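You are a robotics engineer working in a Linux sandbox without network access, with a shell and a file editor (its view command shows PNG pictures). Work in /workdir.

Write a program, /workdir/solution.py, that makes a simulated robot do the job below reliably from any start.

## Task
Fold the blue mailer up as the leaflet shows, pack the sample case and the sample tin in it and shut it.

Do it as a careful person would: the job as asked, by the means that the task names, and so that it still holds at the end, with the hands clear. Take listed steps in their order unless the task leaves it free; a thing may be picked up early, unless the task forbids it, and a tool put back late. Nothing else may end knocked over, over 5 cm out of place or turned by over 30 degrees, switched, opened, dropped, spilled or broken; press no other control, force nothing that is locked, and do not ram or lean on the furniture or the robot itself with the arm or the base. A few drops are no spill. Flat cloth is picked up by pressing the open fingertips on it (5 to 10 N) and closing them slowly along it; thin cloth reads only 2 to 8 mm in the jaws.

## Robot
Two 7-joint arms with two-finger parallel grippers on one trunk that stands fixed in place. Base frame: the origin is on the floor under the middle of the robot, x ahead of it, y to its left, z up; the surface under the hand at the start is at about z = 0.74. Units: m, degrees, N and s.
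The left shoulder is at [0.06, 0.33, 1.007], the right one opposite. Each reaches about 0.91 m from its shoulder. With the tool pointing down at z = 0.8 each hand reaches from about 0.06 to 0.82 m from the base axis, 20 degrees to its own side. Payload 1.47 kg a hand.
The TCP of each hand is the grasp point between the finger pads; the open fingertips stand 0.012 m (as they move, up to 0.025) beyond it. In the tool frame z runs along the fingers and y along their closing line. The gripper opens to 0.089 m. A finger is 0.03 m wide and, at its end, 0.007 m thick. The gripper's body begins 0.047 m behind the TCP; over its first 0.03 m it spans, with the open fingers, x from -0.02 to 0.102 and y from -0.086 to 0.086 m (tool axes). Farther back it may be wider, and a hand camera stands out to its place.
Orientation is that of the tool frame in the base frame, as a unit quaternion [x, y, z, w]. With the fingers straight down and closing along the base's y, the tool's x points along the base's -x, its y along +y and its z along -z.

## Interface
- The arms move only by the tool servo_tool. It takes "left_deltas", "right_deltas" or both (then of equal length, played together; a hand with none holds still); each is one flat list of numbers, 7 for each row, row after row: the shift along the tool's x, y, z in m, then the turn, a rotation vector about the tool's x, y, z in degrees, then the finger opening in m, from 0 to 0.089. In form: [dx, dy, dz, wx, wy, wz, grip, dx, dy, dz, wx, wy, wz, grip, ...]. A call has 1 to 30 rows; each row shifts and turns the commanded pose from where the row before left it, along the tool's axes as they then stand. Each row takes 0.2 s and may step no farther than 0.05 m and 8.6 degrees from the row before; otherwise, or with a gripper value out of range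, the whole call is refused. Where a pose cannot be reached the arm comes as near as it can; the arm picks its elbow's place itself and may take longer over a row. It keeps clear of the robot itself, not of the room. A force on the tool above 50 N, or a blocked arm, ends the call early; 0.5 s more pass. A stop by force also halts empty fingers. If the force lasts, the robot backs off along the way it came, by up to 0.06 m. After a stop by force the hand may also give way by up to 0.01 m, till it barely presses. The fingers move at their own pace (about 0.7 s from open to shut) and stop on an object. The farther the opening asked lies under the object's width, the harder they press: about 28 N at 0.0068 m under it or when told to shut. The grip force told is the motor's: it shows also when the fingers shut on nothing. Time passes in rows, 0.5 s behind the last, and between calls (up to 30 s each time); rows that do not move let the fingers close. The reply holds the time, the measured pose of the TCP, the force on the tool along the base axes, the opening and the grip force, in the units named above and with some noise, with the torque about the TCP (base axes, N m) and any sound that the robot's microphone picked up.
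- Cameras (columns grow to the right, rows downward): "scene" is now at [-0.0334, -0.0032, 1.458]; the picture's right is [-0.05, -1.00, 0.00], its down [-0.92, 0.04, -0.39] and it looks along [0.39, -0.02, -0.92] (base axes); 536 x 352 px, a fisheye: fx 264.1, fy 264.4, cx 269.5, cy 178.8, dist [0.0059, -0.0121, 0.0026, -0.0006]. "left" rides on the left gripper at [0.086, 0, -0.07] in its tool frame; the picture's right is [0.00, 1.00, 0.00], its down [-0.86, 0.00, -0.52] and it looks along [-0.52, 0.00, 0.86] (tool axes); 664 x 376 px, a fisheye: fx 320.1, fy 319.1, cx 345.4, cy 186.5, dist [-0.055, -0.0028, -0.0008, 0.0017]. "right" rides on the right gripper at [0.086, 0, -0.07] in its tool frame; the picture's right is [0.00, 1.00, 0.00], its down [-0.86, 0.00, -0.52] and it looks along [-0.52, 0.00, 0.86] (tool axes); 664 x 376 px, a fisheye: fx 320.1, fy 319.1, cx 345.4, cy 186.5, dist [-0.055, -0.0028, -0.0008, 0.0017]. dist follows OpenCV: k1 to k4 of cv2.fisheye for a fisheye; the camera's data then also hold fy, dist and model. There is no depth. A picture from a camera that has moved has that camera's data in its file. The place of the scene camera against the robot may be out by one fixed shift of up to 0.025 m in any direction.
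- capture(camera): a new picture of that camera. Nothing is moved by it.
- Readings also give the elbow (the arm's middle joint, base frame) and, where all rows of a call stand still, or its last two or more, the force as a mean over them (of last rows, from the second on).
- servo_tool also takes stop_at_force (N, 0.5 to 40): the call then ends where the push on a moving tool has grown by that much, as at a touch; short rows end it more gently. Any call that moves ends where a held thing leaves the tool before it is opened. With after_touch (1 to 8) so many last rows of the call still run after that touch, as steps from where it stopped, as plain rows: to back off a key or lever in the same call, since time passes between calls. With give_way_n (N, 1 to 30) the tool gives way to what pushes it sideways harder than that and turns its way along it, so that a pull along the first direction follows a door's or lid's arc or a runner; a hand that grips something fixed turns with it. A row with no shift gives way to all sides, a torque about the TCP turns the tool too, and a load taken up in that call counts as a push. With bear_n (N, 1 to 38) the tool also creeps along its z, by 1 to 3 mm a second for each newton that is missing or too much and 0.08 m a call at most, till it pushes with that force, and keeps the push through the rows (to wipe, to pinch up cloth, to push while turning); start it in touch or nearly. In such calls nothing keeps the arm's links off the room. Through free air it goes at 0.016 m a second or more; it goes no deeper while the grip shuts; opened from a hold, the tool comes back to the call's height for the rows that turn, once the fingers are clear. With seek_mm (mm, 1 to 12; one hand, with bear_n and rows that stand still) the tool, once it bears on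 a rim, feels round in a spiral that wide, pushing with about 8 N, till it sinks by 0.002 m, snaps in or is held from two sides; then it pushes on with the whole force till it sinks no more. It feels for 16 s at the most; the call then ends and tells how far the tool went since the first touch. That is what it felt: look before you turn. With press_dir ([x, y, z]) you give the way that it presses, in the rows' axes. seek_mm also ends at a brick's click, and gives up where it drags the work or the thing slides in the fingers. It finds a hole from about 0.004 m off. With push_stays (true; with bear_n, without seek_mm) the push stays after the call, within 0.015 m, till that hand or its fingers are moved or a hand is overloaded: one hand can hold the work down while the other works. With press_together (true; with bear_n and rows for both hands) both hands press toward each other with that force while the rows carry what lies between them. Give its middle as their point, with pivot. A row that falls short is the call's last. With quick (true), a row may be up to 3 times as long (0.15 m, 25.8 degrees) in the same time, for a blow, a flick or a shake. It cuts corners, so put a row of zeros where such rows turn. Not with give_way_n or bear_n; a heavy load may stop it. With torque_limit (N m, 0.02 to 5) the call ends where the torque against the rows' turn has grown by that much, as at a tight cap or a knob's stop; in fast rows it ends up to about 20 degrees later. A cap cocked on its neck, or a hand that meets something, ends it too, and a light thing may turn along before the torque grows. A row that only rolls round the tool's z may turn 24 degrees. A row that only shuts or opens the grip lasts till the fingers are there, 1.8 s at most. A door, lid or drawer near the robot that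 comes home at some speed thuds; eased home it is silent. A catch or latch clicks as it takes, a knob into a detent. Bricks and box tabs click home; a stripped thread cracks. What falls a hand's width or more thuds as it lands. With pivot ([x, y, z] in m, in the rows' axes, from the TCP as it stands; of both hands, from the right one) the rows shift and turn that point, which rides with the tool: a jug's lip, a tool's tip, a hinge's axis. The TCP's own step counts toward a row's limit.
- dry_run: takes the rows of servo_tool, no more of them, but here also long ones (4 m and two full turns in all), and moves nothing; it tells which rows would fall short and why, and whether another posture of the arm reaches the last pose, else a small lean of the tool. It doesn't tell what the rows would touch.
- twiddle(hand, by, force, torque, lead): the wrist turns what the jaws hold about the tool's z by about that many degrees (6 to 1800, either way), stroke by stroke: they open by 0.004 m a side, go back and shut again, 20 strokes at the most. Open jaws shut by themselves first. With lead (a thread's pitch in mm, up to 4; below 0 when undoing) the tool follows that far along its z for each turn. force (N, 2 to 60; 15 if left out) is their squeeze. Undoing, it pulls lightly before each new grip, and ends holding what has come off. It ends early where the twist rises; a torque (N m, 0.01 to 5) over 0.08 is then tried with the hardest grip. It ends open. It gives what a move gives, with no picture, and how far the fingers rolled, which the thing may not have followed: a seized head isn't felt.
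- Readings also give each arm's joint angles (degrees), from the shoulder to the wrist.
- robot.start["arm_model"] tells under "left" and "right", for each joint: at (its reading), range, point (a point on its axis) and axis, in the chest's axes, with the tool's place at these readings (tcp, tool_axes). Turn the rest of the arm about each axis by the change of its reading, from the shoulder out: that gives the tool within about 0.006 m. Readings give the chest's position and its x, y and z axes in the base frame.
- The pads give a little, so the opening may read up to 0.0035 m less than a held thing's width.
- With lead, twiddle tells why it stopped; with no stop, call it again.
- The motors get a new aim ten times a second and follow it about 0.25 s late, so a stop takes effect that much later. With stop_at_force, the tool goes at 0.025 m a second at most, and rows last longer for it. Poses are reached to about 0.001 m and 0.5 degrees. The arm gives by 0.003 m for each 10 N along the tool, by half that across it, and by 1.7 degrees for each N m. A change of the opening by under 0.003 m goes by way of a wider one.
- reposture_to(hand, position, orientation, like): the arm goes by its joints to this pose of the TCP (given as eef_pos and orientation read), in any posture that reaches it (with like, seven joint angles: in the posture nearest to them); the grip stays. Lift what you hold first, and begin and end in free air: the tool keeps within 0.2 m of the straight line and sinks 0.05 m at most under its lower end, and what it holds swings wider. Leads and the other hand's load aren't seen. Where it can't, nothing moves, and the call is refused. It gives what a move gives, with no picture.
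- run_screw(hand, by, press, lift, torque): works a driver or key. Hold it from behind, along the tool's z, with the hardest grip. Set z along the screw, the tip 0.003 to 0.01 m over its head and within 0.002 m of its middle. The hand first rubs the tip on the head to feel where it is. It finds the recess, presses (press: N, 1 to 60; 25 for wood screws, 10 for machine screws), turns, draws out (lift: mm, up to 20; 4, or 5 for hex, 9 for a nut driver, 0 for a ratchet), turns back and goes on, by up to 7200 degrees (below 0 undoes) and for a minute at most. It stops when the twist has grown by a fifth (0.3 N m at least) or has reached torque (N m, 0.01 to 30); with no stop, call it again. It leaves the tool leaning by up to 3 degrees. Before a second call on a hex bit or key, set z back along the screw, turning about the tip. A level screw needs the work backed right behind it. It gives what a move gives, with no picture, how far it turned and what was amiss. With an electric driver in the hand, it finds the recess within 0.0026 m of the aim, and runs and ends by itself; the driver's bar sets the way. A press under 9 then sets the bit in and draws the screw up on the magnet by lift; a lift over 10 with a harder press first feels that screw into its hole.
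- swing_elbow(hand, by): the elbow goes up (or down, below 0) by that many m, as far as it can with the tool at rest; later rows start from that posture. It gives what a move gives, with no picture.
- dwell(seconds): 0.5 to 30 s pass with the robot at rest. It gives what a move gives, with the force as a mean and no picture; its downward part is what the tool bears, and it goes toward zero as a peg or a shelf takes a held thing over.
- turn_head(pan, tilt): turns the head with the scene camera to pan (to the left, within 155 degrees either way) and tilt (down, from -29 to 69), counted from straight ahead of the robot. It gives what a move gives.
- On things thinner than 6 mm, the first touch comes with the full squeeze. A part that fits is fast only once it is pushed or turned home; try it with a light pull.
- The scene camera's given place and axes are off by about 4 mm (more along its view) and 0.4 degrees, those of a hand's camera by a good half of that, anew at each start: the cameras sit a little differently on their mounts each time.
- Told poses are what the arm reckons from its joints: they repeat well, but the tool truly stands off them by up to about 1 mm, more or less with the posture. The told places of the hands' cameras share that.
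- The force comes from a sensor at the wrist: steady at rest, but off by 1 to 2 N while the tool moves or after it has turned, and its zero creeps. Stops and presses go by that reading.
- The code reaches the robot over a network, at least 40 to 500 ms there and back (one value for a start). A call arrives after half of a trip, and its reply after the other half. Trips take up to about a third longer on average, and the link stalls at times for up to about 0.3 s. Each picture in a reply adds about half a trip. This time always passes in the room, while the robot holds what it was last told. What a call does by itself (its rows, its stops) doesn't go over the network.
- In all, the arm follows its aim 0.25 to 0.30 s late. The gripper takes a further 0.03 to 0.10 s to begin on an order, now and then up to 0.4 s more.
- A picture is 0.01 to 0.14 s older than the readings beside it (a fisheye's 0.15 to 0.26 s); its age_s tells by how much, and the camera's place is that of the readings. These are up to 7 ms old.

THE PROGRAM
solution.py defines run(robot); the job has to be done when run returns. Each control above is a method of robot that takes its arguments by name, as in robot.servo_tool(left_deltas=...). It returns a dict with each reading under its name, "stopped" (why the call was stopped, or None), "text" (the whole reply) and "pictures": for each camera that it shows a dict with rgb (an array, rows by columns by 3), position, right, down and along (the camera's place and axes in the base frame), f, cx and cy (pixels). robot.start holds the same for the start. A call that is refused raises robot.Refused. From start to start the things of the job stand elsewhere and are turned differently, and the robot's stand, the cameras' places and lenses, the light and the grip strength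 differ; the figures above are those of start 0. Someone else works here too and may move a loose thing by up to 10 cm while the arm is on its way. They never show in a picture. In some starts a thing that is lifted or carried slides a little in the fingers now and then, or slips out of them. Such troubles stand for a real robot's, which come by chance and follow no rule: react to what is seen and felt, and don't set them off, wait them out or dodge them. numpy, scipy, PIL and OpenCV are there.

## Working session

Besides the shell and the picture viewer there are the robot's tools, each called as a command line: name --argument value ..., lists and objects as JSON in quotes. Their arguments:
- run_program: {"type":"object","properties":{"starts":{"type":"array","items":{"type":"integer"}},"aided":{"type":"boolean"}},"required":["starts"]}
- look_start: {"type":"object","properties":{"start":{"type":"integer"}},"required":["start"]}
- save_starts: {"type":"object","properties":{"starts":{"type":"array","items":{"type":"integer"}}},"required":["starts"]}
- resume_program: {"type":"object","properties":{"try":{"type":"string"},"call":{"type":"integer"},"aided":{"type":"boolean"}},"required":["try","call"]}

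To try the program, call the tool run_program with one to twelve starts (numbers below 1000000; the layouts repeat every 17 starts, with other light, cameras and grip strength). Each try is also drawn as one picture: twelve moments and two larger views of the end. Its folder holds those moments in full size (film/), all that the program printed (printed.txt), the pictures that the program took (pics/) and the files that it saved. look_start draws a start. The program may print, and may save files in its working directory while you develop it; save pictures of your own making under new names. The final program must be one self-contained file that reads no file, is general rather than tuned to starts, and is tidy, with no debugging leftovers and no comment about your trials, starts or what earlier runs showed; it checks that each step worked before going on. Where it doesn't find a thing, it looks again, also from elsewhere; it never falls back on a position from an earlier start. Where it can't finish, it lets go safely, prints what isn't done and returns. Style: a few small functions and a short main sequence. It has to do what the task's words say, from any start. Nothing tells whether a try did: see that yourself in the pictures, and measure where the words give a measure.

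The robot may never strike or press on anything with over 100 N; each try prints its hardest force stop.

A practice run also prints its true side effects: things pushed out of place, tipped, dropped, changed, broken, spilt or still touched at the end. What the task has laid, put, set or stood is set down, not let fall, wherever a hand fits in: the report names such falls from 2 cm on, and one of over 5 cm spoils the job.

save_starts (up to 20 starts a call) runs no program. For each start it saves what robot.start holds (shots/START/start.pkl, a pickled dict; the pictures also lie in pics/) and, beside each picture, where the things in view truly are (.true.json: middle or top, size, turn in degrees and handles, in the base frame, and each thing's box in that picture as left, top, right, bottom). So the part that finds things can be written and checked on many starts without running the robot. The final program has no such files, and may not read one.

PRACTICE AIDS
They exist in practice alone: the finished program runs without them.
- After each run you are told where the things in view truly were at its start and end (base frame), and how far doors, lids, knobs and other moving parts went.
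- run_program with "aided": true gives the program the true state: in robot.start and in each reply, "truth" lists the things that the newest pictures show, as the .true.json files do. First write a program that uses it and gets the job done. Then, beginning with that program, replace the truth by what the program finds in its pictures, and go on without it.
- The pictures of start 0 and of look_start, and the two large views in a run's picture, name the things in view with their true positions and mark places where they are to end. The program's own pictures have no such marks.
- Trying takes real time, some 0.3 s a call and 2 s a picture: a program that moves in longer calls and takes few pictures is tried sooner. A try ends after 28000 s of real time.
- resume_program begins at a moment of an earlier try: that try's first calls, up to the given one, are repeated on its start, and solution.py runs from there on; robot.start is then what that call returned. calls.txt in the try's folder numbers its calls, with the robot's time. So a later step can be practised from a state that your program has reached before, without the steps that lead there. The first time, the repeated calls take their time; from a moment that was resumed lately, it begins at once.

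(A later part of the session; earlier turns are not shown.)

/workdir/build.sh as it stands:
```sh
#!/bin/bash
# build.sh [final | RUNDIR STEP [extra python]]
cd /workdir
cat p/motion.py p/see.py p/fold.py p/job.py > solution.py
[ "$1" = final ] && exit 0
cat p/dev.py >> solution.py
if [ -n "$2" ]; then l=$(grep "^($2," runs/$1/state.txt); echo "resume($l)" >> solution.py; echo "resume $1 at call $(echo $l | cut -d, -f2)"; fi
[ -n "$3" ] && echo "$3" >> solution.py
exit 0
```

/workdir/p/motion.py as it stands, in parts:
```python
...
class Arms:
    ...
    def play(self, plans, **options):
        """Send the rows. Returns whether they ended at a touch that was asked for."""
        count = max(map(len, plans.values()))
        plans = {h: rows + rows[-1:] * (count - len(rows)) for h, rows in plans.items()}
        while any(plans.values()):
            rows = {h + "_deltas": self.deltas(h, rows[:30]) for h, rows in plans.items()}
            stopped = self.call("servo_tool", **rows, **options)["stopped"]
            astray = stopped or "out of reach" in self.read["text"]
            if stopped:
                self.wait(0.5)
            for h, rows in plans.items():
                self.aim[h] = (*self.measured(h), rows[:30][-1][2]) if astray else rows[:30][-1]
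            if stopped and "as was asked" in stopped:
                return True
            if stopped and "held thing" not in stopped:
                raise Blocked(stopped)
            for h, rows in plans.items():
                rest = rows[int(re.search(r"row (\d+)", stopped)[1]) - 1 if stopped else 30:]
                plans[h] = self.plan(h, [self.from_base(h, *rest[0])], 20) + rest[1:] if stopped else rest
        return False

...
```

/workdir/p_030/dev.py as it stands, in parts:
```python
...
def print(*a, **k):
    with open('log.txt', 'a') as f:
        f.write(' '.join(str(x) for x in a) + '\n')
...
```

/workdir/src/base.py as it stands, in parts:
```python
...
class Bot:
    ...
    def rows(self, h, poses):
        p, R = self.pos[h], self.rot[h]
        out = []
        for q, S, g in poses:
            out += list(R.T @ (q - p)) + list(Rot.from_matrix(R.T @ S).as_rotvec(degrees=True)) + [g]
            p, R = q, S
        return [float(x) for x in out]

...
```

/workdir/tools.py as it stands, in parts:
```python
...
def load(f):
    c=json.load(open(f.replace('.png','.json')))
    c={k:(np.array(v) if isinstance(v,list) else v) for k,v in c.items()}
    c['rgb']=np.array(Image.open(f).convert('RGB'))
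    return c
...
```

```bash
cd /workdir && cat p/see.py
```

```text
# ---------------------------------------------------------------- the mailer's shape

def mirrored(half):
    return half + [(-u, v) for u, v in half[::-1]]


def panel_tree():
    """Each panel's parent, its hinge (way out and distance from the middle) and its outline in the flat blank."""
    tree = {"back": ("base", V, 54, mirrored([(90, 54), (90, 117.1)])),
            "front": ("base", -V, 54, mirrored([(90, -54), (90, -117), (11, -117), (5, -107)])),
            "lid": ("back", V, 117.1, mirrored([(82.2, 117.1), (82.2, 221.7)])),
            "tuck": ("lid", V, 221.7, mirrored([(77.6, 221.7), (77.6, 259), (71, 272), (58, 278)]))}
    ear = [(90, 56.5), (139.5, 56.5), (139.5, 99), (115, 113), (90, 115)]
    wing = [(82.2, 118), (100, 123), (119, 139), (135.6, 162), (135.6, 195.5), (82.2, 214)]
    for side, sign in SIGN.items():
        for name, parent, distance, outline in (
                ("back ear", "back", 90, ear),
                ("front ear", "front", 90, [(u, -v) for u, v in ear]),
                ("wing", "lid", 82.2, wing),
                ("outer", "base", 93.2, [(93.2, -55.5), (156.3, -55.5), (156.3, 55.5), (93.2, 55.5)]),
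                ("top", side + " outer", 156.3, [(156.3, -51), (163.2, -51), (163.2, 51), (156.3, 51)]),
                ("inner", side + " top", 163.2, [(163.2, -51), (224.3, -48.3), (224.3, 48.3), (163.2, 51)])):
            tree[side + " " + name] = (parent, sign * U, distance, [(sign * u, v) for u, v in outline])
    return tree


PANELS = panel_tree()
BASE = mirrored([(93.2, -54), (93.2, 54)])


def card_faces(place, angles):
    """The corners (in the room) and the normal of each panel, with the hinges at these angles."""
    frames = {"base": (turn(UP, place[2]), np.array([*place[:2], 1.5]), BASE)}
    for (name, (parent, out, distance, outline)), angle in zip(PANELS.items(), angles):
        axes, origin, _ = frames[parent]
        folded = axes @ turn([out[1], -out[0], 0], angle)
        frames[name] = (folded, origin + (axes - folded) @ out * distance, outline)
    return [(origin + outline @ axes.T[:2], axes[:, 2]) for axes, origin, outline in frames.values()]


# ---------------------------------------------------------------- pictures

WOOD = np.array([170, 130, 80])
CAMERAS = (*HANDS, "scene")


class View:
    """A picture, and its camera's place in the room as corrected by `mount` (a shift and a turn)."""

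    def __init__(self, camera, picture, mount):
        self.camera, self.picture = camera, picture
        told = ROOM_AXES.T @ np.column_stack([picture[key] for key in ("right", "down", "along")])
        self.position = ROOM_AXES.T @ (picture["position"] - ROOM_ORIGIN) * 1000 + told @ mount[:3]
        self.axes = told @ mount_turn(mount)

    def flatten(self, middle, z, pixel=1.25, size=512):
        """Resample the picture onto a level square and sort its colours."""
        self.z, self.pixel, self.corner = z, pixel, np.array(middle[:2]) - pixel * (size - 1) / 2
        u, v = np.meshgrid(*(self.corner[:, None] + pixel * np.arange(size)))
        rays = (np.dstack([u, v, np.full_like(u, z)]) - self.position) @ self.axes
        radius = np.hypot(rays[..., 0], rays[..., 1]) + 1e-9
        angle = np.arctan2(radius, rays[..., 2])
        lens = self.picture
        scale = angle * np.polyval([*lens["dist"][::-1], 1], angle ** 2) / radius
        pixels = rays[..., :2] * scale[..., None] * [lens["f"], lens["fy"]] + [lens["cx"], lens["cy"]]
        self.sort_colours(cv2.remap(np.float32(lens["rgb"]), np.float32(pixels), None, cv2.INTER_LINEAR))
        return self

    def sort_colours(self, rgb):
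        warm = (rgb[..., 0] > 1.4 * rgb[..., 2]) & (rgb[..., 0] > 60)
        self.rgb = rgb * np.float32(WOOD / np.median(rgb[warm], axis=0)) if warm.mean() > 0.03 else rgb
        red, green, blue = cv2.split(self.rgb)
        tint = (blue - red) / (blue + red + 12)
        self.green = green - np.maximum(red, blue) > 0.1 * green + 2
        self.blue = np.clip(0.55 + tint / 0.35, 0, 1) * ~self.green
        self.wood = (tint < -0.2) & (red > 50) & ~self.green
        self.pale = ((abs(tint) < 0.17) & ~self.green) * np.clip(red / 60, 0, 1)
        telling = np.uint8(self.wood | (self.blue == 1))
        self.known = np.float32(cv2.morphologyEx(telling, cv2.MORPH_CLOSE, np.ones((7, 7))))

    def keep_between(self, near, far):
        """Trust only what is seen against this stretch of the table."""
        v = self.corner[1] + self.pixel * np.arange(len(self.known))
        on_table = v + (v - self.position[1]) * self.z / (self.position[2] - self.z)
        self.known[(on_table < near) | (on_table > far)] = 0

    def outline(self, faces, mount):
        """The card as it would show in the square, if the camera were off by a further `mount`."""
        image = np.zeros(self.blue.shape, np.float32)
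        position, back = self.position + self.axes @ mount[:3], self.axes @ mount_turn(mount) @ self.axes.T
        for corners, normal in faces:
            rays = (corners - position + normal * np.copysign(1.5, normal @ (position - corners[0]))) @ back
            points = self.position[:2] + rays[:, :2] * (self.z - self.position[2]) / np.minimum(rays[:, 2:], -10)
            cv2.fillPoly(image, [np.int32((points - self.corner) / self.pixel * 16)], 1, shift=4)
        return (image + cv2.erode(image, cv2.getStructuringElement(cv2.MORPH_CROSS, (3, 3)))) / 2

    def misfit(self, faces, mount, cells):
        """Where the card should show and doesn't, or the reverse, summed up in cells. The robot counts for neither."""
        difference = (self.outline(faces, mount) - self.blue) * self.known
        weight = len(difference) / cells * (0.4 if self.camera == "scene" else 1)
        return weight * cv2.resize(difference, (cells, cells), interpolation=cv2.INTER_AREA).ravel()

    def unexplained(self, faces):
        card = self.outline(faces, np.zeros(6))
        wrong = np.uint8(abs(card - self.blue) * self.known > 0.7)
        return cv2.morphologyEx(wrong, cv2.MORPH_OPEN, np.ones((6, 6))).sum() / (card.sum() + 1)


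def mount_turn(mount):
    """The turn of a camera on its mount, given in tenths of a degree."""
    return cv2.Rodrigues(np.radians(mount[3:] / 10))[0]


def settle(misfit, guess, doubt):
    """Gauss-Newton from coarse to fine. `doubt` tells how far each number may be from its guess."""
    free, x = np.flatnonzero(doubt), np.array(guess, float)
    for cells, step in ((16, 5), (32, 2.5), (64, 1.5)):
        for _ in range(6):
            slopes = np.array([misfit(x + d, cells) - misfit(x - d, cells) for d in np.eye(len(x))[free] * step]) / 2 / step
            prior = (step / doubt[free]) ** 2
            change = np.linalg.solve(slopes @ slopes.T + np.diag(prior), slopes @ misfit(x, cells) + prior * (x - guess)[free])
            x[free] -= np.clip(change, -3 * step, 3 * step)
            if abs(change).max() < step / 8:
                break
    return x


def best_match(scores):
    """Of score maps by angle, the highest score with its pixel and angle."""
    return max((cv2.minMaxLoc(score)[1::2] + (angle,) for angle, score in scores.items()))


def match_item(view, name):
    """Score, place and turn of the best match for an item's top: a pale label in a green rim, or a pale disc."""
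    across, along = np.mgrid[-46:46.1:view.pixel, -46:46.1:view.pixel]
    colours = (view.pale + 0.7 * view.green, view.green) if name == "case" else (view.pale, view.wood | (view.blue == 1))
    scores = {}
    for angle in range(0, 180, 3) if name == "case" else [0]:
        x, y = along * cosd(angle) + across * sind(angle), across * cosd(angle) - along * sind(angle)
        out = np.maximum(abs(x) - 28.5, abs(y) - 16) if name == "case" else np.hypot(x, y) - 26
        scores[angle] = np.prod([cv2.filter2D(np.float32(colour), -1, np.float32(part / part.sum()))
                                 for colour, part in zip(colours, (out < 0, abs(out - 3) < 3))], axis=0)
    score, pixel, angle = best_match(scores)
    return score, *(view.corner + np.array(pixel) * view.pixel), angle


def free_depth(scene):
    """How far ahead the table begins, and how far it is free: up to the leaflet."""
    view = scene.flatten((0, 650), 0, 2)
    middle = slice(116, 396)
    lit = view.wood & (view.rgb[..., 0] > 100) | (view.blue == 1)
    first = np.argmax(lit[:, middle].mean(axis=1) > 0.7)
    pale = cv2.morphologyEx(np.uint8(view.pale[first + 150:, middle]), cv2.MORPH_OPEN, np.ones((5, 5)))
    patches = cv2.connectedComponentsWithStats(pale)[2][1:]
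    last = first + 150 + min(patches[patches[:, cv2.CC_STAT_AREA] > 2500, cv2.CC_STAT_TOP], default=100)
    return view.corner[1] + view.pixel * np.array([first, last])


def search_card(scene, angles, turns):
    """Rough place of the mailer, wherever it lies."""
    view = scene.flatten((0, 560), 3, 4, 255)
    evidence = np.float32(view.blue == 1) - view.wood
    scores = {a: cv2.filter2D(evidence, -1, view.outline(card_faces((0, 560, a), angles), np.zeros(6)),
                              borderType=cv2.BORDER_CONSTANT) for a in turns}
    _, pixel, angle = best_match(scores)
    return np.array([*view.corner + np.array(pixel) * view.pixel, angle])


class Eyes:
    """Finds the things. Keeps the mailer's hinge angles, and keeps the arms' work frame on the mailer."""

    def __init__(self, arms):
        self.arms = arms
        self.mounts = dict.fromkeys(CAMERAS, np.zeros(6))
        self.angles = dict.fromkeys(PANELS, 0.0)
        self.table_edge = self.leaflet = None

    def capture(self, *cameras):
        self.arms.wait(0.5)
        return [View(c, self.arms.call("capture", camera=c)["pictures"][c], self.mounts[c]) for c in cameras]

    def survey(self):
        """Find the table and the flat blank. The blank's known outline also shows how the cameras sit."""
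        arms = self.arms
        arms.call("turn_head", pan=0, tilt=52)
        views = self.capture("scene")
        arms.work_at(search_card(views[0], self.angles.values(), range(-180, 180, 5)))
        for pose in (SECOND_LOOK, LOOK):
            stand_back(arms, pose)
            views += self.capture(*HANDS)
        for view in views:
            view.flatten(middle_of(arms.place), 3)

        def misfit(x, cells):
            faces, mounts = card_faces(x[:3], self.angles.values()), dict(zip(CAMERAS, x[3:].reshape(3, 6)))
            return np.concatenate([view.misfit(faces, mounts[view.camera], cells) for view in views])

        x = settle(misfit, np.r_[arms.place, np.zeros(18)], np.r_[30, 30, 5, [2, 2, 3, 3, 3, 3] * 2, 15, 15, 15, 4, 4, 4])
        arms.work_at(x[:3])
        self.mounts = {c: self.mounts[c] + change for c, change in zip(CAMERAS, x[3:].reshape(3, 6))}
        self.table_edge, self.leaflet = free_depth(View("scene", views[0].picture, self.mounts["scene"]))

    def fit(self, views, place, expected):
        """The place and angles that fit the views best, and the share of the card that they leave unexplained."""
        for view in views:
            view.flatten(middle_of(place), 30).keep_between(self.table_edge, self.leaflet)

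        def misfit(x, cells=32):
            faces = card_faces(x[:3], x[3:])
            return np.concatenate([view.misfit(faces, np.zeros(6), cells) for view in views])

        doubt = np.array([10, 10, 5] + [20 if name in expected or name == "lid" else 3 for name in PANELS])
        guess = np.r_[place, list({**self.angles, **expected}.values())]
        x = settle(misfit, guess, doubt)
        for i in np.flatnonzero(doubt == 20):
            other = min((np.r_[x[:i], a, x[i + 1:]] for a in range(-45, 121, 15)), key=lambda y: np.sum(misfit(y) ** 2))
            if np.sum(misfit(other) ** 2) < 0.8 * np.sum(misfit(x) ** 2):
                x = settle(misfit, other, doubt)
        return np.mean([view.unexplained(card_faces(x[:3], x[3:])) for view in views]), x

    def look(self, expected=()):
        """Take the hands clear and measure the mailer. `expected` holds the angles that should have changed."""
        arms, expected = self.arms, dict(expected)
        for pose in (LOOK, SECOND_LOOK, LOOK):
            stand_back(arms, pose)
            views = self.capture(*CAMERAS)
            unexplained, x = self.fit(views, arms.place, expected)
            if unexplained < 0.04:
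                arms.work_at(x[:3])
                self.angles = dict(zip(PANELS, x[3:]))
                return views
            arms.work_at(search_card(views[-1], {**self.angles, **expected}.values(), arms.place[2] + np.arange(-60, 61, 5)))
        raise Failed("the mailer can't be made out")

    def confirm(self):
        """Make sure that nobody has moved the mailer since the last look."""
        seen = search_card(*self.capture("scene"), self.angles.values(), [self.arms.place[2]])
        if np.linalg.norm(seen - self.arms.place) > 12:
            raise Blocked("the mailer has moved")

    def spot(self, name, views, middle=(0, 600), pixel=2, size=600):
        """An item's place and turn in the room, or None if the views don't show it."""
        score, *place = max(match_item(view.flatten(middle, 18, pixel, size), name) for view in views)
        return np.array(place) if score > 0.5 else None

    def find(self, name):
        for shift in ((0, 0, 0), (120, 150, 0), (120, -150, 0), (-130, 0, 20)):
            stand_back(self.arms, (LOOK[0] + shift, *LOOK[1:]))
            place = self.spot(name, self.capture(*HANDS))
            if place is not None:
                return place
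        raise Failed(f"the sample {name} can't be found")
```

```bash
cd /workdir && cat runs/032_start9/log.txt | sed -n '/STEP 5/,$p' | cut -c1-220; cat mock.py
```

```text
STEP 5 fold up the back wall 0 #109 t214
  pin_base:544 #110 t223 L 0,-27,101 F1,0,0 g50 | -2,-0,-0 
  pin_base:544 #111 t225 L -0,-27,24 F0,1,0 g50 | -2,-0,-0 
  pin_base:545 #112 t226 L 0,-27,9 F1,0,-0 g50 | -2,-0,-0 
  press:237 #113 t227 L -0,-27,7 F2,-1,6 g50 | -2,-0,-0 
  press:237 #114 t229 L -1,-27,7 F4,-3,18 g53 | -2,0,-0 
  press:237 #115 t230 L -1,-27,7 F3,-2,20 g53 | -2,0,-0 
  press:237 #116 t231 L -1,-27,7 F3,0,21 g53 | -2,0,-0 
  press:237 #117 t232 L -0,-27,7 F2,-0,22 g53 | -2,0,-0 
  raise_back_wall:573 #120 t237 L 0,-27,7 F2,-0,22 g53 R 111,182,37 F-0,-1,1 g89 | -2,0,-0 
  raise_back_wall:574 #121 t240 L 0,-27,6 F3,-0,22 g53 R 57,181,37 F2,-0,-0 g89 | -2,-0,0 back=2 rw=39 
  raise_back_wall:575 #122 t246 L 0,-27,6 F3,-0,23 g53 R 86,-11,127 F3,0,1 g63 | -2,-0,0 back=100 lid=6 rw=35 
  raise_back_wall:576 #123 t249 L 0,-27,6 F3,-0,23 g53 R 85,-11,127 F3,0,1 g63 | -2,-0,-0 
  raise_back_wall:577 #124 t252 L 0,-27,6 F3,-0,23 g53 R 144,77,146 F-0,-1,1 g72 | -2,-0,-0 back=51 lid=1 rw=19 
  crease_back_wall:585 #125 t255 L 0,-27,6 F2,-0,23 g53 R 75,100,31 F1,-1,1 g0 | -2,-0,0 back=56 rw=21 
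  crease_back_wall:586 #126 t260 L -0,-27,7 F3,-1,22 g53 R 31,28,30 F7,6,17 g0 | -2,-0,-0 back=140 lid=-41 lbe=-8 rbe=-8 rw=19 
  insist:228 #127 t261 L -0,-27,7 F3,-0,22 g53 R 29,28,24 F4,3,24 g0 | -2,-0,-0 back=146 lid=-50 lbe=-24 rbe=-24 
  insist:228 #128 t262 L 0,-27,7 F2,-0,22 g53 R 28,27,22 F4,2,26 g0 | -2,-0,-0 back=149 lid=-54 lbe=-33 rbe=-33 
  crease_back_wall:588 #129 t273 L 0,-27,7 F3,-0,22 g53 R 28,24,16 F3,1,16 g0 | -2,-0,-0 back=157 lid=-65 lbe=-64 rbe=-64 
  crease_back_wall:589 #130 t277 L 0,-27,6 F3,-1,23 g53 R 189,99,32 F1,-1,0 g0 | -2,-0,-0 back=89 lid=-34 lbe=-35 rbe=-28 
  stand_back:536 #131 t278 L -0,327,42 F-0,-1,4 g50 R 188,458,79 F0,-0,5 g0 |  
! 131 stand_back stopped in row 3 (left hand): the held thing left the tool; the commanded pose is now the 
  stand_back:536 #132 t279 L 3,325,36 F1,1,-0 g50 R 189,455,73 F1,-1,1 g0 |  
  stand_back:536 #133 t286 |  
  stand_back:536 #134 t288 |  
LOOK #138 2,354,1 bad0.000 2s back=88 lid=-34 lbe=-36 rbe=-27 ERR 1.3,-0.0,0.1 
STEP 6 fold up the front wall 0 #138 t289
  pin_base:544 #139 t298 L 45,28,101 F1,1,0 g50 | -1,-0,-0 
  pin_base:544 #140 t300 L 45,28,22 F1,1,-0 g50 | -1,-0,-0 
  pin_base:545 #141 t301 L 45,27,8 F1,1,0 g50 | -1,0,-0 
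  press:237 #142 t302 L 44,28,5 F1,-1,4 g50 | -1,0,-0 
  press:237 #143 t304 L 44,28,4 F3,-3,13 g51 | -1,0,-0 
  press:237 #144 t305 L 44,28,4 F3,-2,18 g52 | -1,0,-0 
  press:237 #145 t306 L 45,28,4 F3,-3,22 g53 | -1,0,-0 
  crease_front_wall:598 #148 t313 L 45,28,4 F3,-2,21 g53 R 54,-130,31 F-0,-0,1 g0 | -1,0,-0 
JOINTS 148 crease_front_wall right [  8. -26.  72. 168.  -6.  15. 176.]
  crease_front_wall:599 #149 t314 L 45,28,4 F3,-2,21 g53 R 54,-130,31 F-0,-1,1 g0 | -1,0,-0 
JOINTS 149 crease_front_wall right [  9. -26.  72. 168.  -6.  15. 176.]
  crease_front_wall:600 #150 t319 L 45,28,4 F3,-2,22 g53 R 54,-12,24 F-0,-0,1 g0 | -1,1,-0 
  crease_front_wall:602 #151 t328 L 44,28,4 F3,-2,22 g53 R 54,-12,25 F0,-0,1 g0 | -1,1,-0 
  crease_front_wall:603 #152 t331 L 44,28,4 F3,-2,21 g53 R 170,-61,149 F-0,-1,1 g0 | -1,1,-0 
JOINTS 152 crease_front_wall right [ 27. -62.  27. 177.   8.  42. 129.]
  stand_back:536 #153 t332 L 46,381,36 F0,1,2 g50 R 171,298,178 F-0,-0,1 g0 |  
! 153 stand_back stopped in row 3 (left hand): the held thing left the tool; the commanded pose is now the 
  stand_back:536 #154 t334 L 48,379,33 F1,1,0 g50 R 172,298,177 F0,-1,1 g0 |  
  stand_back:536 #155 t341 |  
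EXC Refused('give rows for one hand, or as many for the one as for the other')
  stand_back:536 #156 t343 |  
  elbow_up:261 #157 t345 |  
"""kinematic stand-in: checks that a script runs, row limits and reach"""
import sys,pickle,json,glob,os,runpy,numpy as np,kin
from scipy.spatial.transform import Rotation as Rot
from scipy.spatial import cKDTree
def boxpts(x,y,z,st=8):
    g=[np.linspace(a,b,max(2,int(abs(b-a)/st)+2)) for a,b in(x,y,z)]
    P=np.stack(np.meshgrid(*g),-1).reshape(-1,3)
    return P[np.any([(P[:,i]==g[i][0])|(P[:,i]==g[i][-1]) for i in range(3)],0)]
def hand_pts(g):
    """tool frame mm; returns (tip points, other points)"""
    g*=1000;t=np.sqrt(55**2-(g/2-9)**2)-30;A=[];B=[]
    for s in(-1,1):
        A+=[boxpts((-15,15),(s*g/2,s*(g/2+6.5)),(t-10,t))]
        B+=[boxpts((-15,15),(s*g/2,s*(g/2+13)),(t-38,t-10)),boxpts((-13,13),(s*(g/2+5),s*(g/2+25)),(t-60,t-50)),boxpts((-7,7),(s*(g/2+10),s*(51+g*.39)),(t-72-g*.1,t-58-g*.2))]
    B+=[boxpts((-28,28),(-52,52),(-90,-44)),boxpts((-35,35),(-47,47),(-150,-90)),boxpts((-57,-30),(-17,17),(-118,-80)),boxpts((78,107),(-15,15),(-98,-66)),boxpts((35,80),(-6,6),(-115,-95))]
    return np.vstack(A),np.vstack(B)
def arm_pts(h,q,g):
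    P,T,pts,ax=kin.fk(h,q,True);A,B=hand_pts(g)
    W=[P+A@T.T/1000,P+B@T.T/1000];r=[np.zeros(len(A)+len(B))]
    top=pts[6]-T[:,2]*.097
    for a,b,rad in((pts[6],top,.04),(top,pts[5],.042),(pts[5]-ax[5]*.04,pts[5]+ax[5]*.04,.042),(pts[5],pts[3],.05)):
        W.append(np.linspace(a,b,12));r.append(np.full(12,rad))
    return np.vstack(W),np.concatenate(r),len(A)
def clearance(q,g):
    (a,ra,na),(b,rb,nb)=[arm_pts(h,q[h],g[h]) for h in('left','right')]
    d=cKDTree(a[ra==0]).query(b)[0]-rb;e=np.linalg.norm(a[ra>0][:,None]-b,axis=2)-ra[ra>0][:,None]-rb
    return min(d.min(),e.min())*1000,min((a[na:,2]-ra[na:]).min(),(b[nb:,2]-rb[nb:]).min())*1000-740
class Mock:
    class Refused(Exception): pass
    def __init__(s,n):
        s.start=pickle.load(open(f'/workdir/shots/{n}/start.pkl','rb'))
        T={}
        for f in glob.glob(f'/workdir/shots/{n}/pics/*.true.json'):
            for t in json.load(open(f))['things']:
                if 'now' in t: t['now']=30
                T[t['name']]=t
        s.start['truth']=list(T.values()); s.st=dict(s.start); s.n=0
        s.q={h:np.array(s.st[h+'_joint angles'],float) for h in('left','right')}
    def put(s,h,p,R,q0=None):
        q=s.q[h] if q0 is None else np.array(q0); lo,hi=np.array(kin.AM[h]['range']).T
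        for _ in range(8):
            P,T,pts,ax=kin.fk(h,q,True)
            e=np.r_[p-P,0.3*Rot.from_matrix(R@T.T).as_rotvec()]
            if np.linalg.norm(e)<3e-4: break
            J=np.vstack([np.cross(ax,P-pts).T,0.3*ax.T])
            W=np.ones(7)
            for _ in range(2):
                dq=W*(J.T@np.linalg.solve((J*W)@J.T+1e-4*np.eye(6),e))
                W=np.clip(np.where(dq>0,hi-q,q-lo)/3,1e-3,1)**2
            q=np.clip(q+np.degrees(dq)*min(1,.2/np.abs(dq).max()),lo,hi)
        s.q[h]=q; s.margin=min(s.margin,np.minimum(hi-q,q-lo).min()); s.err=max(s.err,np.linalg.norm(e))
        s.st[h+'_eef_pos']=p.tolist();s.st[h+'_orientation']=Rot.from_matrix(R).as_quat().tolist();s.st[h+'_joint angles']=q.round(1).tolist()
    def rep(s,dt):
        s.n+=1;s.st['clock']+=dt;s.st['text']='taken';return dict(s.st)
    def servo_tool(s,left_deltas=None,right_deltas=None,**kw):
        json.dumps(kw)
        D={h:np.reshape(d,(-1,7)) for h,d in(('left',left_deltas),('right',right_deltas)) if d is not None}
        n=len(list(D.values())[0]);assert n<=30;s.margin=99;s.err=0;cl=[]
        E0=[np.array(s.st[h+'_eef_pos']) for h in D]
        for i in range(n):
            for h in D:
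                r=D[h][i];p=np.array(s.st[h+'_eef_pos']);R=Rot.from_quat(s.st[h+'_orientation']).as_matrix()
                assert np.linalg.norm(r[:3])<=.05 and (np.linalg.norm(r[3:6])<=8.6 or np.linalg.norm(r[:5])<1e-6) and 0<=r[6]<=.089,r
                s.put(h,p+R@r[:3],R@Rot.from_rotvec(r[3:6],degrees=True).as_matrix());s.st[h+'_opening']=r[6]
            if i%2==0 or i==n-1: cl.append(clearance(s.q,{h:s.st[h+'_opening'] for h in s.q}))
        cl=np.min(cl,0)
        if s.err>2e-3 or cl[0]<14 or cl[1]<-1 or s.margin<12:
            import traceback
            w=[f'{f.name}:{f.lineno}' for f in traceback.extract_stack() if 'solution' in f.filename and f.name not in('run','see_through','go','go_each','go_both','play','call')]
            print('MOCK call',s.n+1,' '.join(w),'short',round(s.err*1000),'hands %.0f table %.0f'%tuple(cl),*[(h,s.q[h].round().astype(int).tolist()) for h in D if s.err>2e-3 or s.margin<12])
        return s.rep(.2*n+.7)
    def reposture_to(s,hand,position,orientation,like=None):
        s.margin=99;s.err=0;s.put(hand,np.array(position),Rot.from_quat(orientation).as_matrix(),like)
        if s.err>2e-3: print('MOCK posture',s.n+1,hand,'short',round(s.err,3),s.q[hand].round())
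        return s.rep(4)
    def capture(s,camera): return s.rep(.2)
    def turn_head(s,pan,tilt): return s.rep(1)
    def dwell(s,seconds): return s.rep(seconds)
if __name__=='__main__':
    L=pickle.load(open('/workdir/v/layouts.pkl','rb'))
    src=''.join(open(f'/workdir/p/{f}.py').read() for f in('motion','see','fold','job'))
    for n in sys.argv[1:]:
        m=Mock(n);G={};exec(compile(src,'solution','exec'),G);place,(edge,back)=L[int(n)]
        T={t['name']:t for t in m.start['truth']};I={k:np.array([-T['sample '+k]['centre'][1]*1000,T['sample '+k]['centre'][0]*1000,T['sample '+k]['yaw']+90]) for k in('case','tin')};cur=[0]
        class E(G['Eyes']):
            def survey(s):
                s.arms.work_at(place);s.table_edge,s.leaflet=edge,max(back,edge+440);G['stand_back'](s.arms,G['SECOND_LOOK'])
            def look(s,e=()): G['stand_back'](s.arms);s.angles.update(e)
            def confirm(s): pass
            def capture(s,*c): return []
            def spot(s,name,*a): cur[0]=name;return I[name]
        def press(s,*a,**k): s.clicks+=2
        sd=G['set_down'];op=G['Arms'].opening
        def set_down(a,h,w):
            p=a.measured(h)[0]*1000;I[cur[0]]=np.array([-p[1],p[0],I[cur[0]][2]]);return sd(a,h,w)
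        G['Arms'].opening=lambda s,h:op(s,h)+(9 if sys._getframe(1).f_code.co_name in('pick_up','set_down') else 0)
        G['Eyes']=E;G['Arms'].press=press;G['set_down']=set_down;G['run'](m);print('mock ok',n,m.n,'calls',round(m.st['clock']),'s')
```

```bash
cd /workdir && ls runs/032_start9 | head -30; sed -n '146,153p' runs/032_start9/calls.txt | cut -c1-400; cat runs/032_start9/printed.txt; grep -h "^|" runs/0*/log.txt | cut -c1-220 | awk '{$2="";print}' | sort | uniq -c | sort -rn | head -20; cat kin.py
```

```text
calls.txt
film
film.png
log.txt
look024.pkl
look076.pkl
look088.pkl
look100.pkl
look109.pkl
look138.pkl
pics
printed.txt
solution.py
state.txt
146 307.5 s dwell
147 307.8 s capture
148 313.3 s servo_tool
149 314.3 s servo_tool
150 318.9 s servo_tool
151 327.7 s dwell
152 331.1 s servo_tool
153 332.4 s servo_tool
Could not 6: give rows for one hand, or as many for the one as for the other. Not done: 6; 7; 8; 9; 10; 11; 12; 13; 14; 15; 16; 17; 18; 19; 20; 21; 22.
import pickle,numpy as np
from scipy.spatial.transform import Rotation as Rot
from scipy.optimize import least_squares
S=pickle.load(open('/workdir/shots/0/start.pkl','rb'))
AM=S['arm_model'];CH=np.array(S['chest position'])
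def rod(a,t):
    K=np.array([[0,-a[2],a[1]],[a[2],0,-a[0]],[-a[1],a[0],0]]);return np.eye(3)+np.sin(t)*K+(1-np.cos(t))*K@K
def fk(h,q,full=False):
    m=AM[h];R=np.eye(3);t=np.zeros(3);pts=[];axs=[]
    for i in range(7):
        p=np.array(m['point'][i]);a=np.array(m['axis'][i]);a/=np.linalg.norm(a)
        pts.append(R@p+t+CH);axs.append(R@a)
        Q=rod(a,np.radians(q[i]-m['at'][i]))
        t=t+R@(p-Q@p);R=R@Q
    P=R@np.array(m['tcp'])+t+CH;T=R@np.array(m['tool_axes']).T
    return (P,T,np.array(pts),np.array(axs)) if full else (P,T)
def ik(h,P,T,q0,w=1e-4):
    lo,hi=np.array(AM[h]['range']).T
    def f(q):
        p,R=fk(h,q);return np.r_[p-P,0.3*Rot.from_matrix(T.T@R).as_rotvec(),w*np.radians(q-q0)]
    r=least_squares(f,np.clip(q0,lo+1,hi-1),bounds=(lo,hi))
    return r.x,np.linalg.norm(r.fun[:6])
if __name__=='__main__':
    np.set_printoptions(precision=3,suppress=True)
    for h in('left','right'):
        for q in ([0]*7,[0,20,0,80,0,60,0],[30,20,0,80,0,60,0],[0,20,0,80,0,60,90],[0,20,0,80,30,60,0]):
            p,R,pts,ax=fk(h,q,True);print(h,q,p,R[:,0],R[:,2])
            if not any(q):print(pts,ax)
    print(fk('right',[137.0, -57.1, -94.0, 107.6, -103.9, 59.8, -102.7]))
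    for i in range(17):
        s=pickle.load(open(f'/workdir/shots/{i}/start.pkl','rb'));print(s['left_joint angles'],s['right_joint angles'])
```

```bash
cd /workdir && grep -rh "reach" runs/*/printed.txt runs/*/log.txt | cut -c1-400 | head -10; python3 -c "
import pickle
s=pickle.load(open('shots/9/start.pkl','rb'));print(s.keys());print(s['text']);print(s['arm_model']['right']['range'])"
```

```text
right hand out of reach, approached as far as the arm can: row 4 (row 4: joint 1 at its end (1 is at the shoulder); short by 0.024 m and 4.0 degrees)
right hand out of reach, approached as far as the arm can: row 3 (row 3: the arm is stretched; short by 0.013 m and 0.0 degrees)
dict_keys(['stopped', 'text', 'clock', 'left_eef_pos', 'left_orientation', 'left_force', 'left_moment', 'left_opening', 'left_grip_force', 'left_joint angles', 'left_elbow', 'right_eef_pos', 'right_orientation', 'right_force', 'right_moment', 'right_opening', 'right_grip_force', 'right_joint angles', 'right_elbow', 'chest position', 'chest axes', 'head pan, tilt', 'pictures', 'arm_model'])
clock: 0.0
left_eef_pos: [0.3793, 0.0962, 1.0809]
left_orientation: [-0.001, 1.0, 0.0, 0.0]
left_force: [0.0, 0.0, 0.0]
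left_moment: [0.0, 0.0, 0.0]
left_opening: 0.0889
left_grip_force: 0.0
left_joint angles: [42.8, -16.1, -5.6, 114.7, -1.5, 81.3, -142.3]
left_elbow: [0.041, 0.3551, 1.303]
right_eef_pos: [0.5356, -0.2694, 0.9774]
right_orientation: [-0.001, 1.0, 0.0, 0.001]
right_force: [0.0, 0.0, 0.0]
right_moment: [0.0, 0.0, 0.0]
right_opening: 0.0889
right_grip_force: 0.0
right_joint angles: [106.6, -28.1, -87.3, 112.1, -29.7, 71.8, -150.4]
right_elbow: [0.1489, -0.4451, 1.267]
chest position: [-0.0003, 0.0002, 1.0071]
chest axes: [[1.0, 0.0004, 0.0], [-0.0004, 1.0, 0.0], [0.0, 0.0, 1.0]]
head pan, tilt: [-7.8, 60.1]
[[-175.0, 175.0], [-116.0, 118.0], [-175.0, 175.0], [-3.0, 181.0], [-175.0, 175.0], [-95.0, 178.0], [-175.0, 175.0]]
```

```bash
cd /workdir && python3 - <<'E'
import re
s=open('p/motion.py').read()
old=s[s.index('        count = max(map(len, plans.values()))\n'):s.index('            rows = {h + "_deltas"')]
new='''        while any(plans.values()):
            count = max(map(len, plans.values()))
            plans = {h: rows + rows[-1:] * (count - len(rows)) for h, rows in plans.items()}
'''
s=s.replace(old,new);open('p/motion.py','w').write(s)
E
./build.sh 032_start9 6 '
_c2=Arms.call
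def _t(self,name,**k):
    r=_c2(self,name,**k)
    if NCALL[0] in (148,149): print(r["text"]); print(r["stopped"], list(r))
    if NCALL[0]==149: raise SystemExit
    return r
Arms.call=_t'
```

```text
resume 032_start9 at call  138
```

resume_program --try "032_start9" --call 138 --aided true

```text
start 9: the program ran to its end; ended at 309 s after 11 calls; force stops 0; side effects: sample mailer is still touched; picture: runs/033_start9/film.png
truly, at the start (base frame, m): blue mailer middle [0.477, -0.093, 0.741], turned 29.0 degrees; sample case middle [0.497, -0.286, 0.749], turned -118.0 degrees; blue mailer inside top [0.475, -0.089, 0.743], turned 29.0 degrees; sample tin middle [0.492, 0.232, 0.749], turned 134.0 degrees; blue mailer front wall middle [0.517, -0.167, 0.741], turned to 0.0 degrees (shut 90.0, open 0.0); blue mailer left front ear middle [0.417, -0.221, 0.741], turned to -0.0 degrees (shut 90.0, open 0.0); blue mailer right front ear middle [0.617, -0.112, 0.741], turned to -0.0 degrees (shut 90.0, open 0.0); blue mailer left outer wall middle [0.367, -0.152, 0.741], turned to -0.0 degrees (shut 90.0, open 0.0); blue mailer left wall top middle [0.336, -0.169, 0.741], turned to 0.0 degrees (shut 90.0, open 0.0); blue mailer right outer wall middle [0.586, -0.033, 0.741], turned to -0.0 degrees (shut 90.0, open 0.0); blue mailer left inner wall middle [0.306, -0.186, 0.741], turned to 0.0 degrees (shut 90.0, open 0.0); blue mailer tuck flap middle [0.357, 0.127, 0.741], turned to -0.0 degrees (shut 90.0, open 0.0); blue mailer lid middle [0.395, 0.056, 0.741], turned to -0.0 degrees (shut 90.0, open 0.0); leaflet middle [0.818, -0.109, 0.873], turned -93.0 degrees; blue mailer right wall top middle [0.617, -0.016, 0.741],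 turned to 0.0 degrees (shut 90.0, open 0.0); blue mailer right lid wing middle [0.488, 0.107, 0.741], turned to 0.0 degrees (shut 90.0, open 0.0)
truly, at the end (base frame, m): blue mailer middle [0.354, 0.0, 0.741], turned -90.0 degrees; sample case middle [0.499, -0.479, 0.749], turned -117.0 degrees; blue mailer inside top [0.358, 0.0, 0.743], turned -90.0 degrees; sample tin middle [0.49, 0.48, 0.749], turned 134.0 degrees; blue mailer back wall middle [0.409, 0.0, 0.773], turned to 88.8 degrees (shut 90.0, open 0.0); blue mailer left back ear middle [0.422, 0.11, 0.771], turned to -35.2 degrees (shut 90.0, open 0.0); blue mailer left outer wall middle [0.353, 0.125, 0.742], turned to 0.1 degrees (shut 90.0, open 0.0); blue mailer lid middle [0.44, 0.0, 0.847], turned to -34.5 degrees (shut 90.0, open 0.0); blue mailer left lid wing middle [0.434, 0.105, 0.851], turned to 15.4 degrees (shut 90.0, open 0.0); blue mailer front wall middle [0.269, -0.001, 0.742], turned to 1.3 degrees (shut 90.0, open 0.0); blue mailer left wall top middle [0.353, 0.16, 0.742], turned to 0.0 degrees (shut 90.0, open 0.0); blue mailer left front ear middle [0.269, 0.113, 0.742], turned to 0.1 degrees (shut 90.0, open 0.0); blue mailer left inner wall middle [0.352, 0.194, 0.742], turned to -0.0 degrees (shut 90.0, open 0.0); blue mailer right back ear middle [0.421, -0.111, 0.771], turned to -27.8 degrees (shut 90.0, open 0.0); blue mailer right outer wall middle [0.355, -0.125, 0.742], turned to 0.1 degrees (shut 90.0, open 0.0); blue mailer right lid wing middle [0.435, -0.104, 0.852], turned to 18.7 degrees (shut 90.0, open 0.0)
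truly, parts that move: blue mailer front wall turns from 90 (shut) to 0 (open) degrees: 0 at the start, 0 to 1.3 on the way, 1.3 at the end; blue mailer left front ear turns from 90 (shut) to 0 (open) degrees: -0 at the start, -0 to 0.1 on the way, 0.1 at the end; blue mailer right front ear turns from 90 (shut) to 0 (open) degrees: -0 at the start, -0 to -0 on the way, 0 at the end; blue mailer left outer wall turns from 90 (shut) to 0 (open) degrees: -0 at the start, -0 to 0.7 on the way, 0.1 at the end; blue mailer left wall top turns from 90 (shut) to 0 (open) degrees: 0 at the start, 0 to 0 on the way, 0 at the end; blue mailer right outer wall turns from 90 (shut) to 0 (open) degrees: -0 at the start, -0 to 0.6 on the way, 0.1 at the end; blue mailer left inner wall turns from 90 (shut) to 0 (open) degrees: 0 at the start, 0 to 0 on the way, -0 at the end; blue mailer tuck flap turns from 90 (shut) to 0 (open) degrees: -0 at the start, -0 to 0.1 on the way, 0.1 at the end
clock: 308.0
left_eef_pos: [0.3779, 0.0439, 0.7661]
left_orientation: [-0.003, 0.997, -0.007, 0.072]
left_force: [-1.2, 1.7, 22.4]
left_mean force: [-1.18, 1.54, 22.39]
left_moment: [-0.11, 0.42, -0.05]
left_opening: 0.0529
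left_grip_force: 6.6
left_joint angles: [49.8, 12.2, -7.0, 143.3, -11.6, 18.3, -125.8]
left_elbow: [0.138, 0.2479, 1.282]
right_eef_pos: [0.4087, -0.2658, 0.9809]
right_orientation: [0.966, -0.02, 0.243, -0.085]
right_force: [0.2, 1.3, -0.3]
right_mean force: [0.17, 1.25, -0.25]
right_moment: [-0.17, 0.0, -0.1]
right_opening: 0.0
right_grip_force: 19.5
right_joint angles: [15.9, -45.7, -7.8, 163.4, -2.1, 32.6, 12.8]
right_elbow: [-0.1049, -0.3841, 1.249]
chest position: [-0.0006, 0.0002, 1.0071]
chest axes: [[1.0, 0.0, 0.0003], [0.0, 1.0, 0.0], [-0.0003, 0.0, 1.0]]
head pan, tilt: [0.1, 52.1]
None ['stopped', 'text', 'clock', 'left_eef_pos', 'left_orientation', 'left_force', 'left_mean force', 'left_moment', 'left_opening', 'left_grip_force', 'left_joint angles', 'left_elbow', 'right_eef_pos', 'right_orientation', 'right_force', 'right_mean force', 'right_moment', 'right_opening', 'right_grip_force', 'right_joint angles', 'right_elbow', 'chest position', 'chest axes', 'head pan, tilt', 'truth', 'pictures']
taken
None ['stopped', 'text', 'taken', 'truth', 'pictures']
```

```bash
cd /workdir && python3 -c "
import pickle
L=pickle.load(open('v/layouts.pkl','rb'))
for n in range(17): print(n,L[n][0].round(),L[n][1])"; python3 mock.py 9 2>&1 | cut -c1-200; grep -h JOINTS runs/032_*/log.txt
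```

```text
0 [143. 565. -13.] [414. 920.]
1 [ 83. 528.  23.] [367. 633.]
2 [ -2. 574. -48.] [363. 623.]
3 [-29. 690. 151.] [421. 897.]
4 [ -9. 583. -95.] [318. 634.]
5 [ 57. 574.  17.] [469. 985.]
6 [ -5. 512. -21.] [319. 649.]
7 [  90.  621. -106.] [368. 890.]
8 [ 91. 517.  -2.] [318. 774.]
9 [ 93. 477. 119.] [266. 722.]
10 [ 114.  562. -116.] [315. 809.]
11 [105. 451.  -5.] [320. 776.]
12 [112. 507.  22.] [314. 764.]
13 [  28.  597. -127.] [372. 720.]
14 [  50.  675. -148.] [418. 826.]
15 [ 96. 529. -23.] [314. 768.]
16 [192. 470. -26.] [317. 667.]
MOCK call 2 find_mailer:811 short 0 hands 494 table 279 ('left', [-29, -18, 14, 121, 4, 77, 163]) ('right', [19, -20, -28, 120, -9, 77, 175])
MOCK call 73 fold_front_wall:871 crease_front_wall:598 short 0 hands 62 table -30 ('right', [-21, -40, 122, 160, 63, 8, 131])
MOCK call 74 fold_front_wall:871 crease_front_wall:599 short 0 hands 43 table -27
MOCK call 77 fold_front_wall:871 crease_front_wall:603 short 0 hands 18 table 16 ('right', [14, -71, 46, 175, 34, 49, 113])
MOCK call 78 fold_front_wall:872 stand_back:536 short 0 hands 132 table 50 ('left', [16, -43, -2, 162, 0, 34, -3]) ('right', [14, -45, -5, 163, 1, 33, 11])
MOCK call 90 fold_ear:888 fold_flap_in:614 short 0 hands 137 table 10 ('right', [46, 35, -47, 144, 95, 92, -168])
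MOCK call 91 fold_ear:888 fold_flap_in:616 short 0 hands 119 table 10 ('right', [42, 40, -46, 135, 95, 94, -163])
MOCK call 164 lock_side:909 roll_side:642 short 0 hands 10 table 16
MOCK call 222 pack:943 short 0 hands 302 table 22 ('right', [30, 10, -6, 124, 1, 46, -157])
The mailer is folded, packed and shut.
mock ok 9 260 calls 871 s
JOINTS 2 find_mailer right [ 22. -20. -30. 121. -10.  77. 176.]
JOINTS 2 find_mailer right [  4. -18. -15. 121.  -4.  77. 171.]
JOINTS 2 find_mailer right [ 19. -20. -28. 121. -10.  77. 175.]
JOINTS 148 crease_front_wall right [  8. -26.  72. 168.  -6.  15. 176.]
JOINTS 149 crease_front_wall right [  9. -26.  72. 168.  -6.  15. 176.]
JOINTS 152 crease_front_wall right [ 27. -62.  27. 177.   8.  42. 129.]
```

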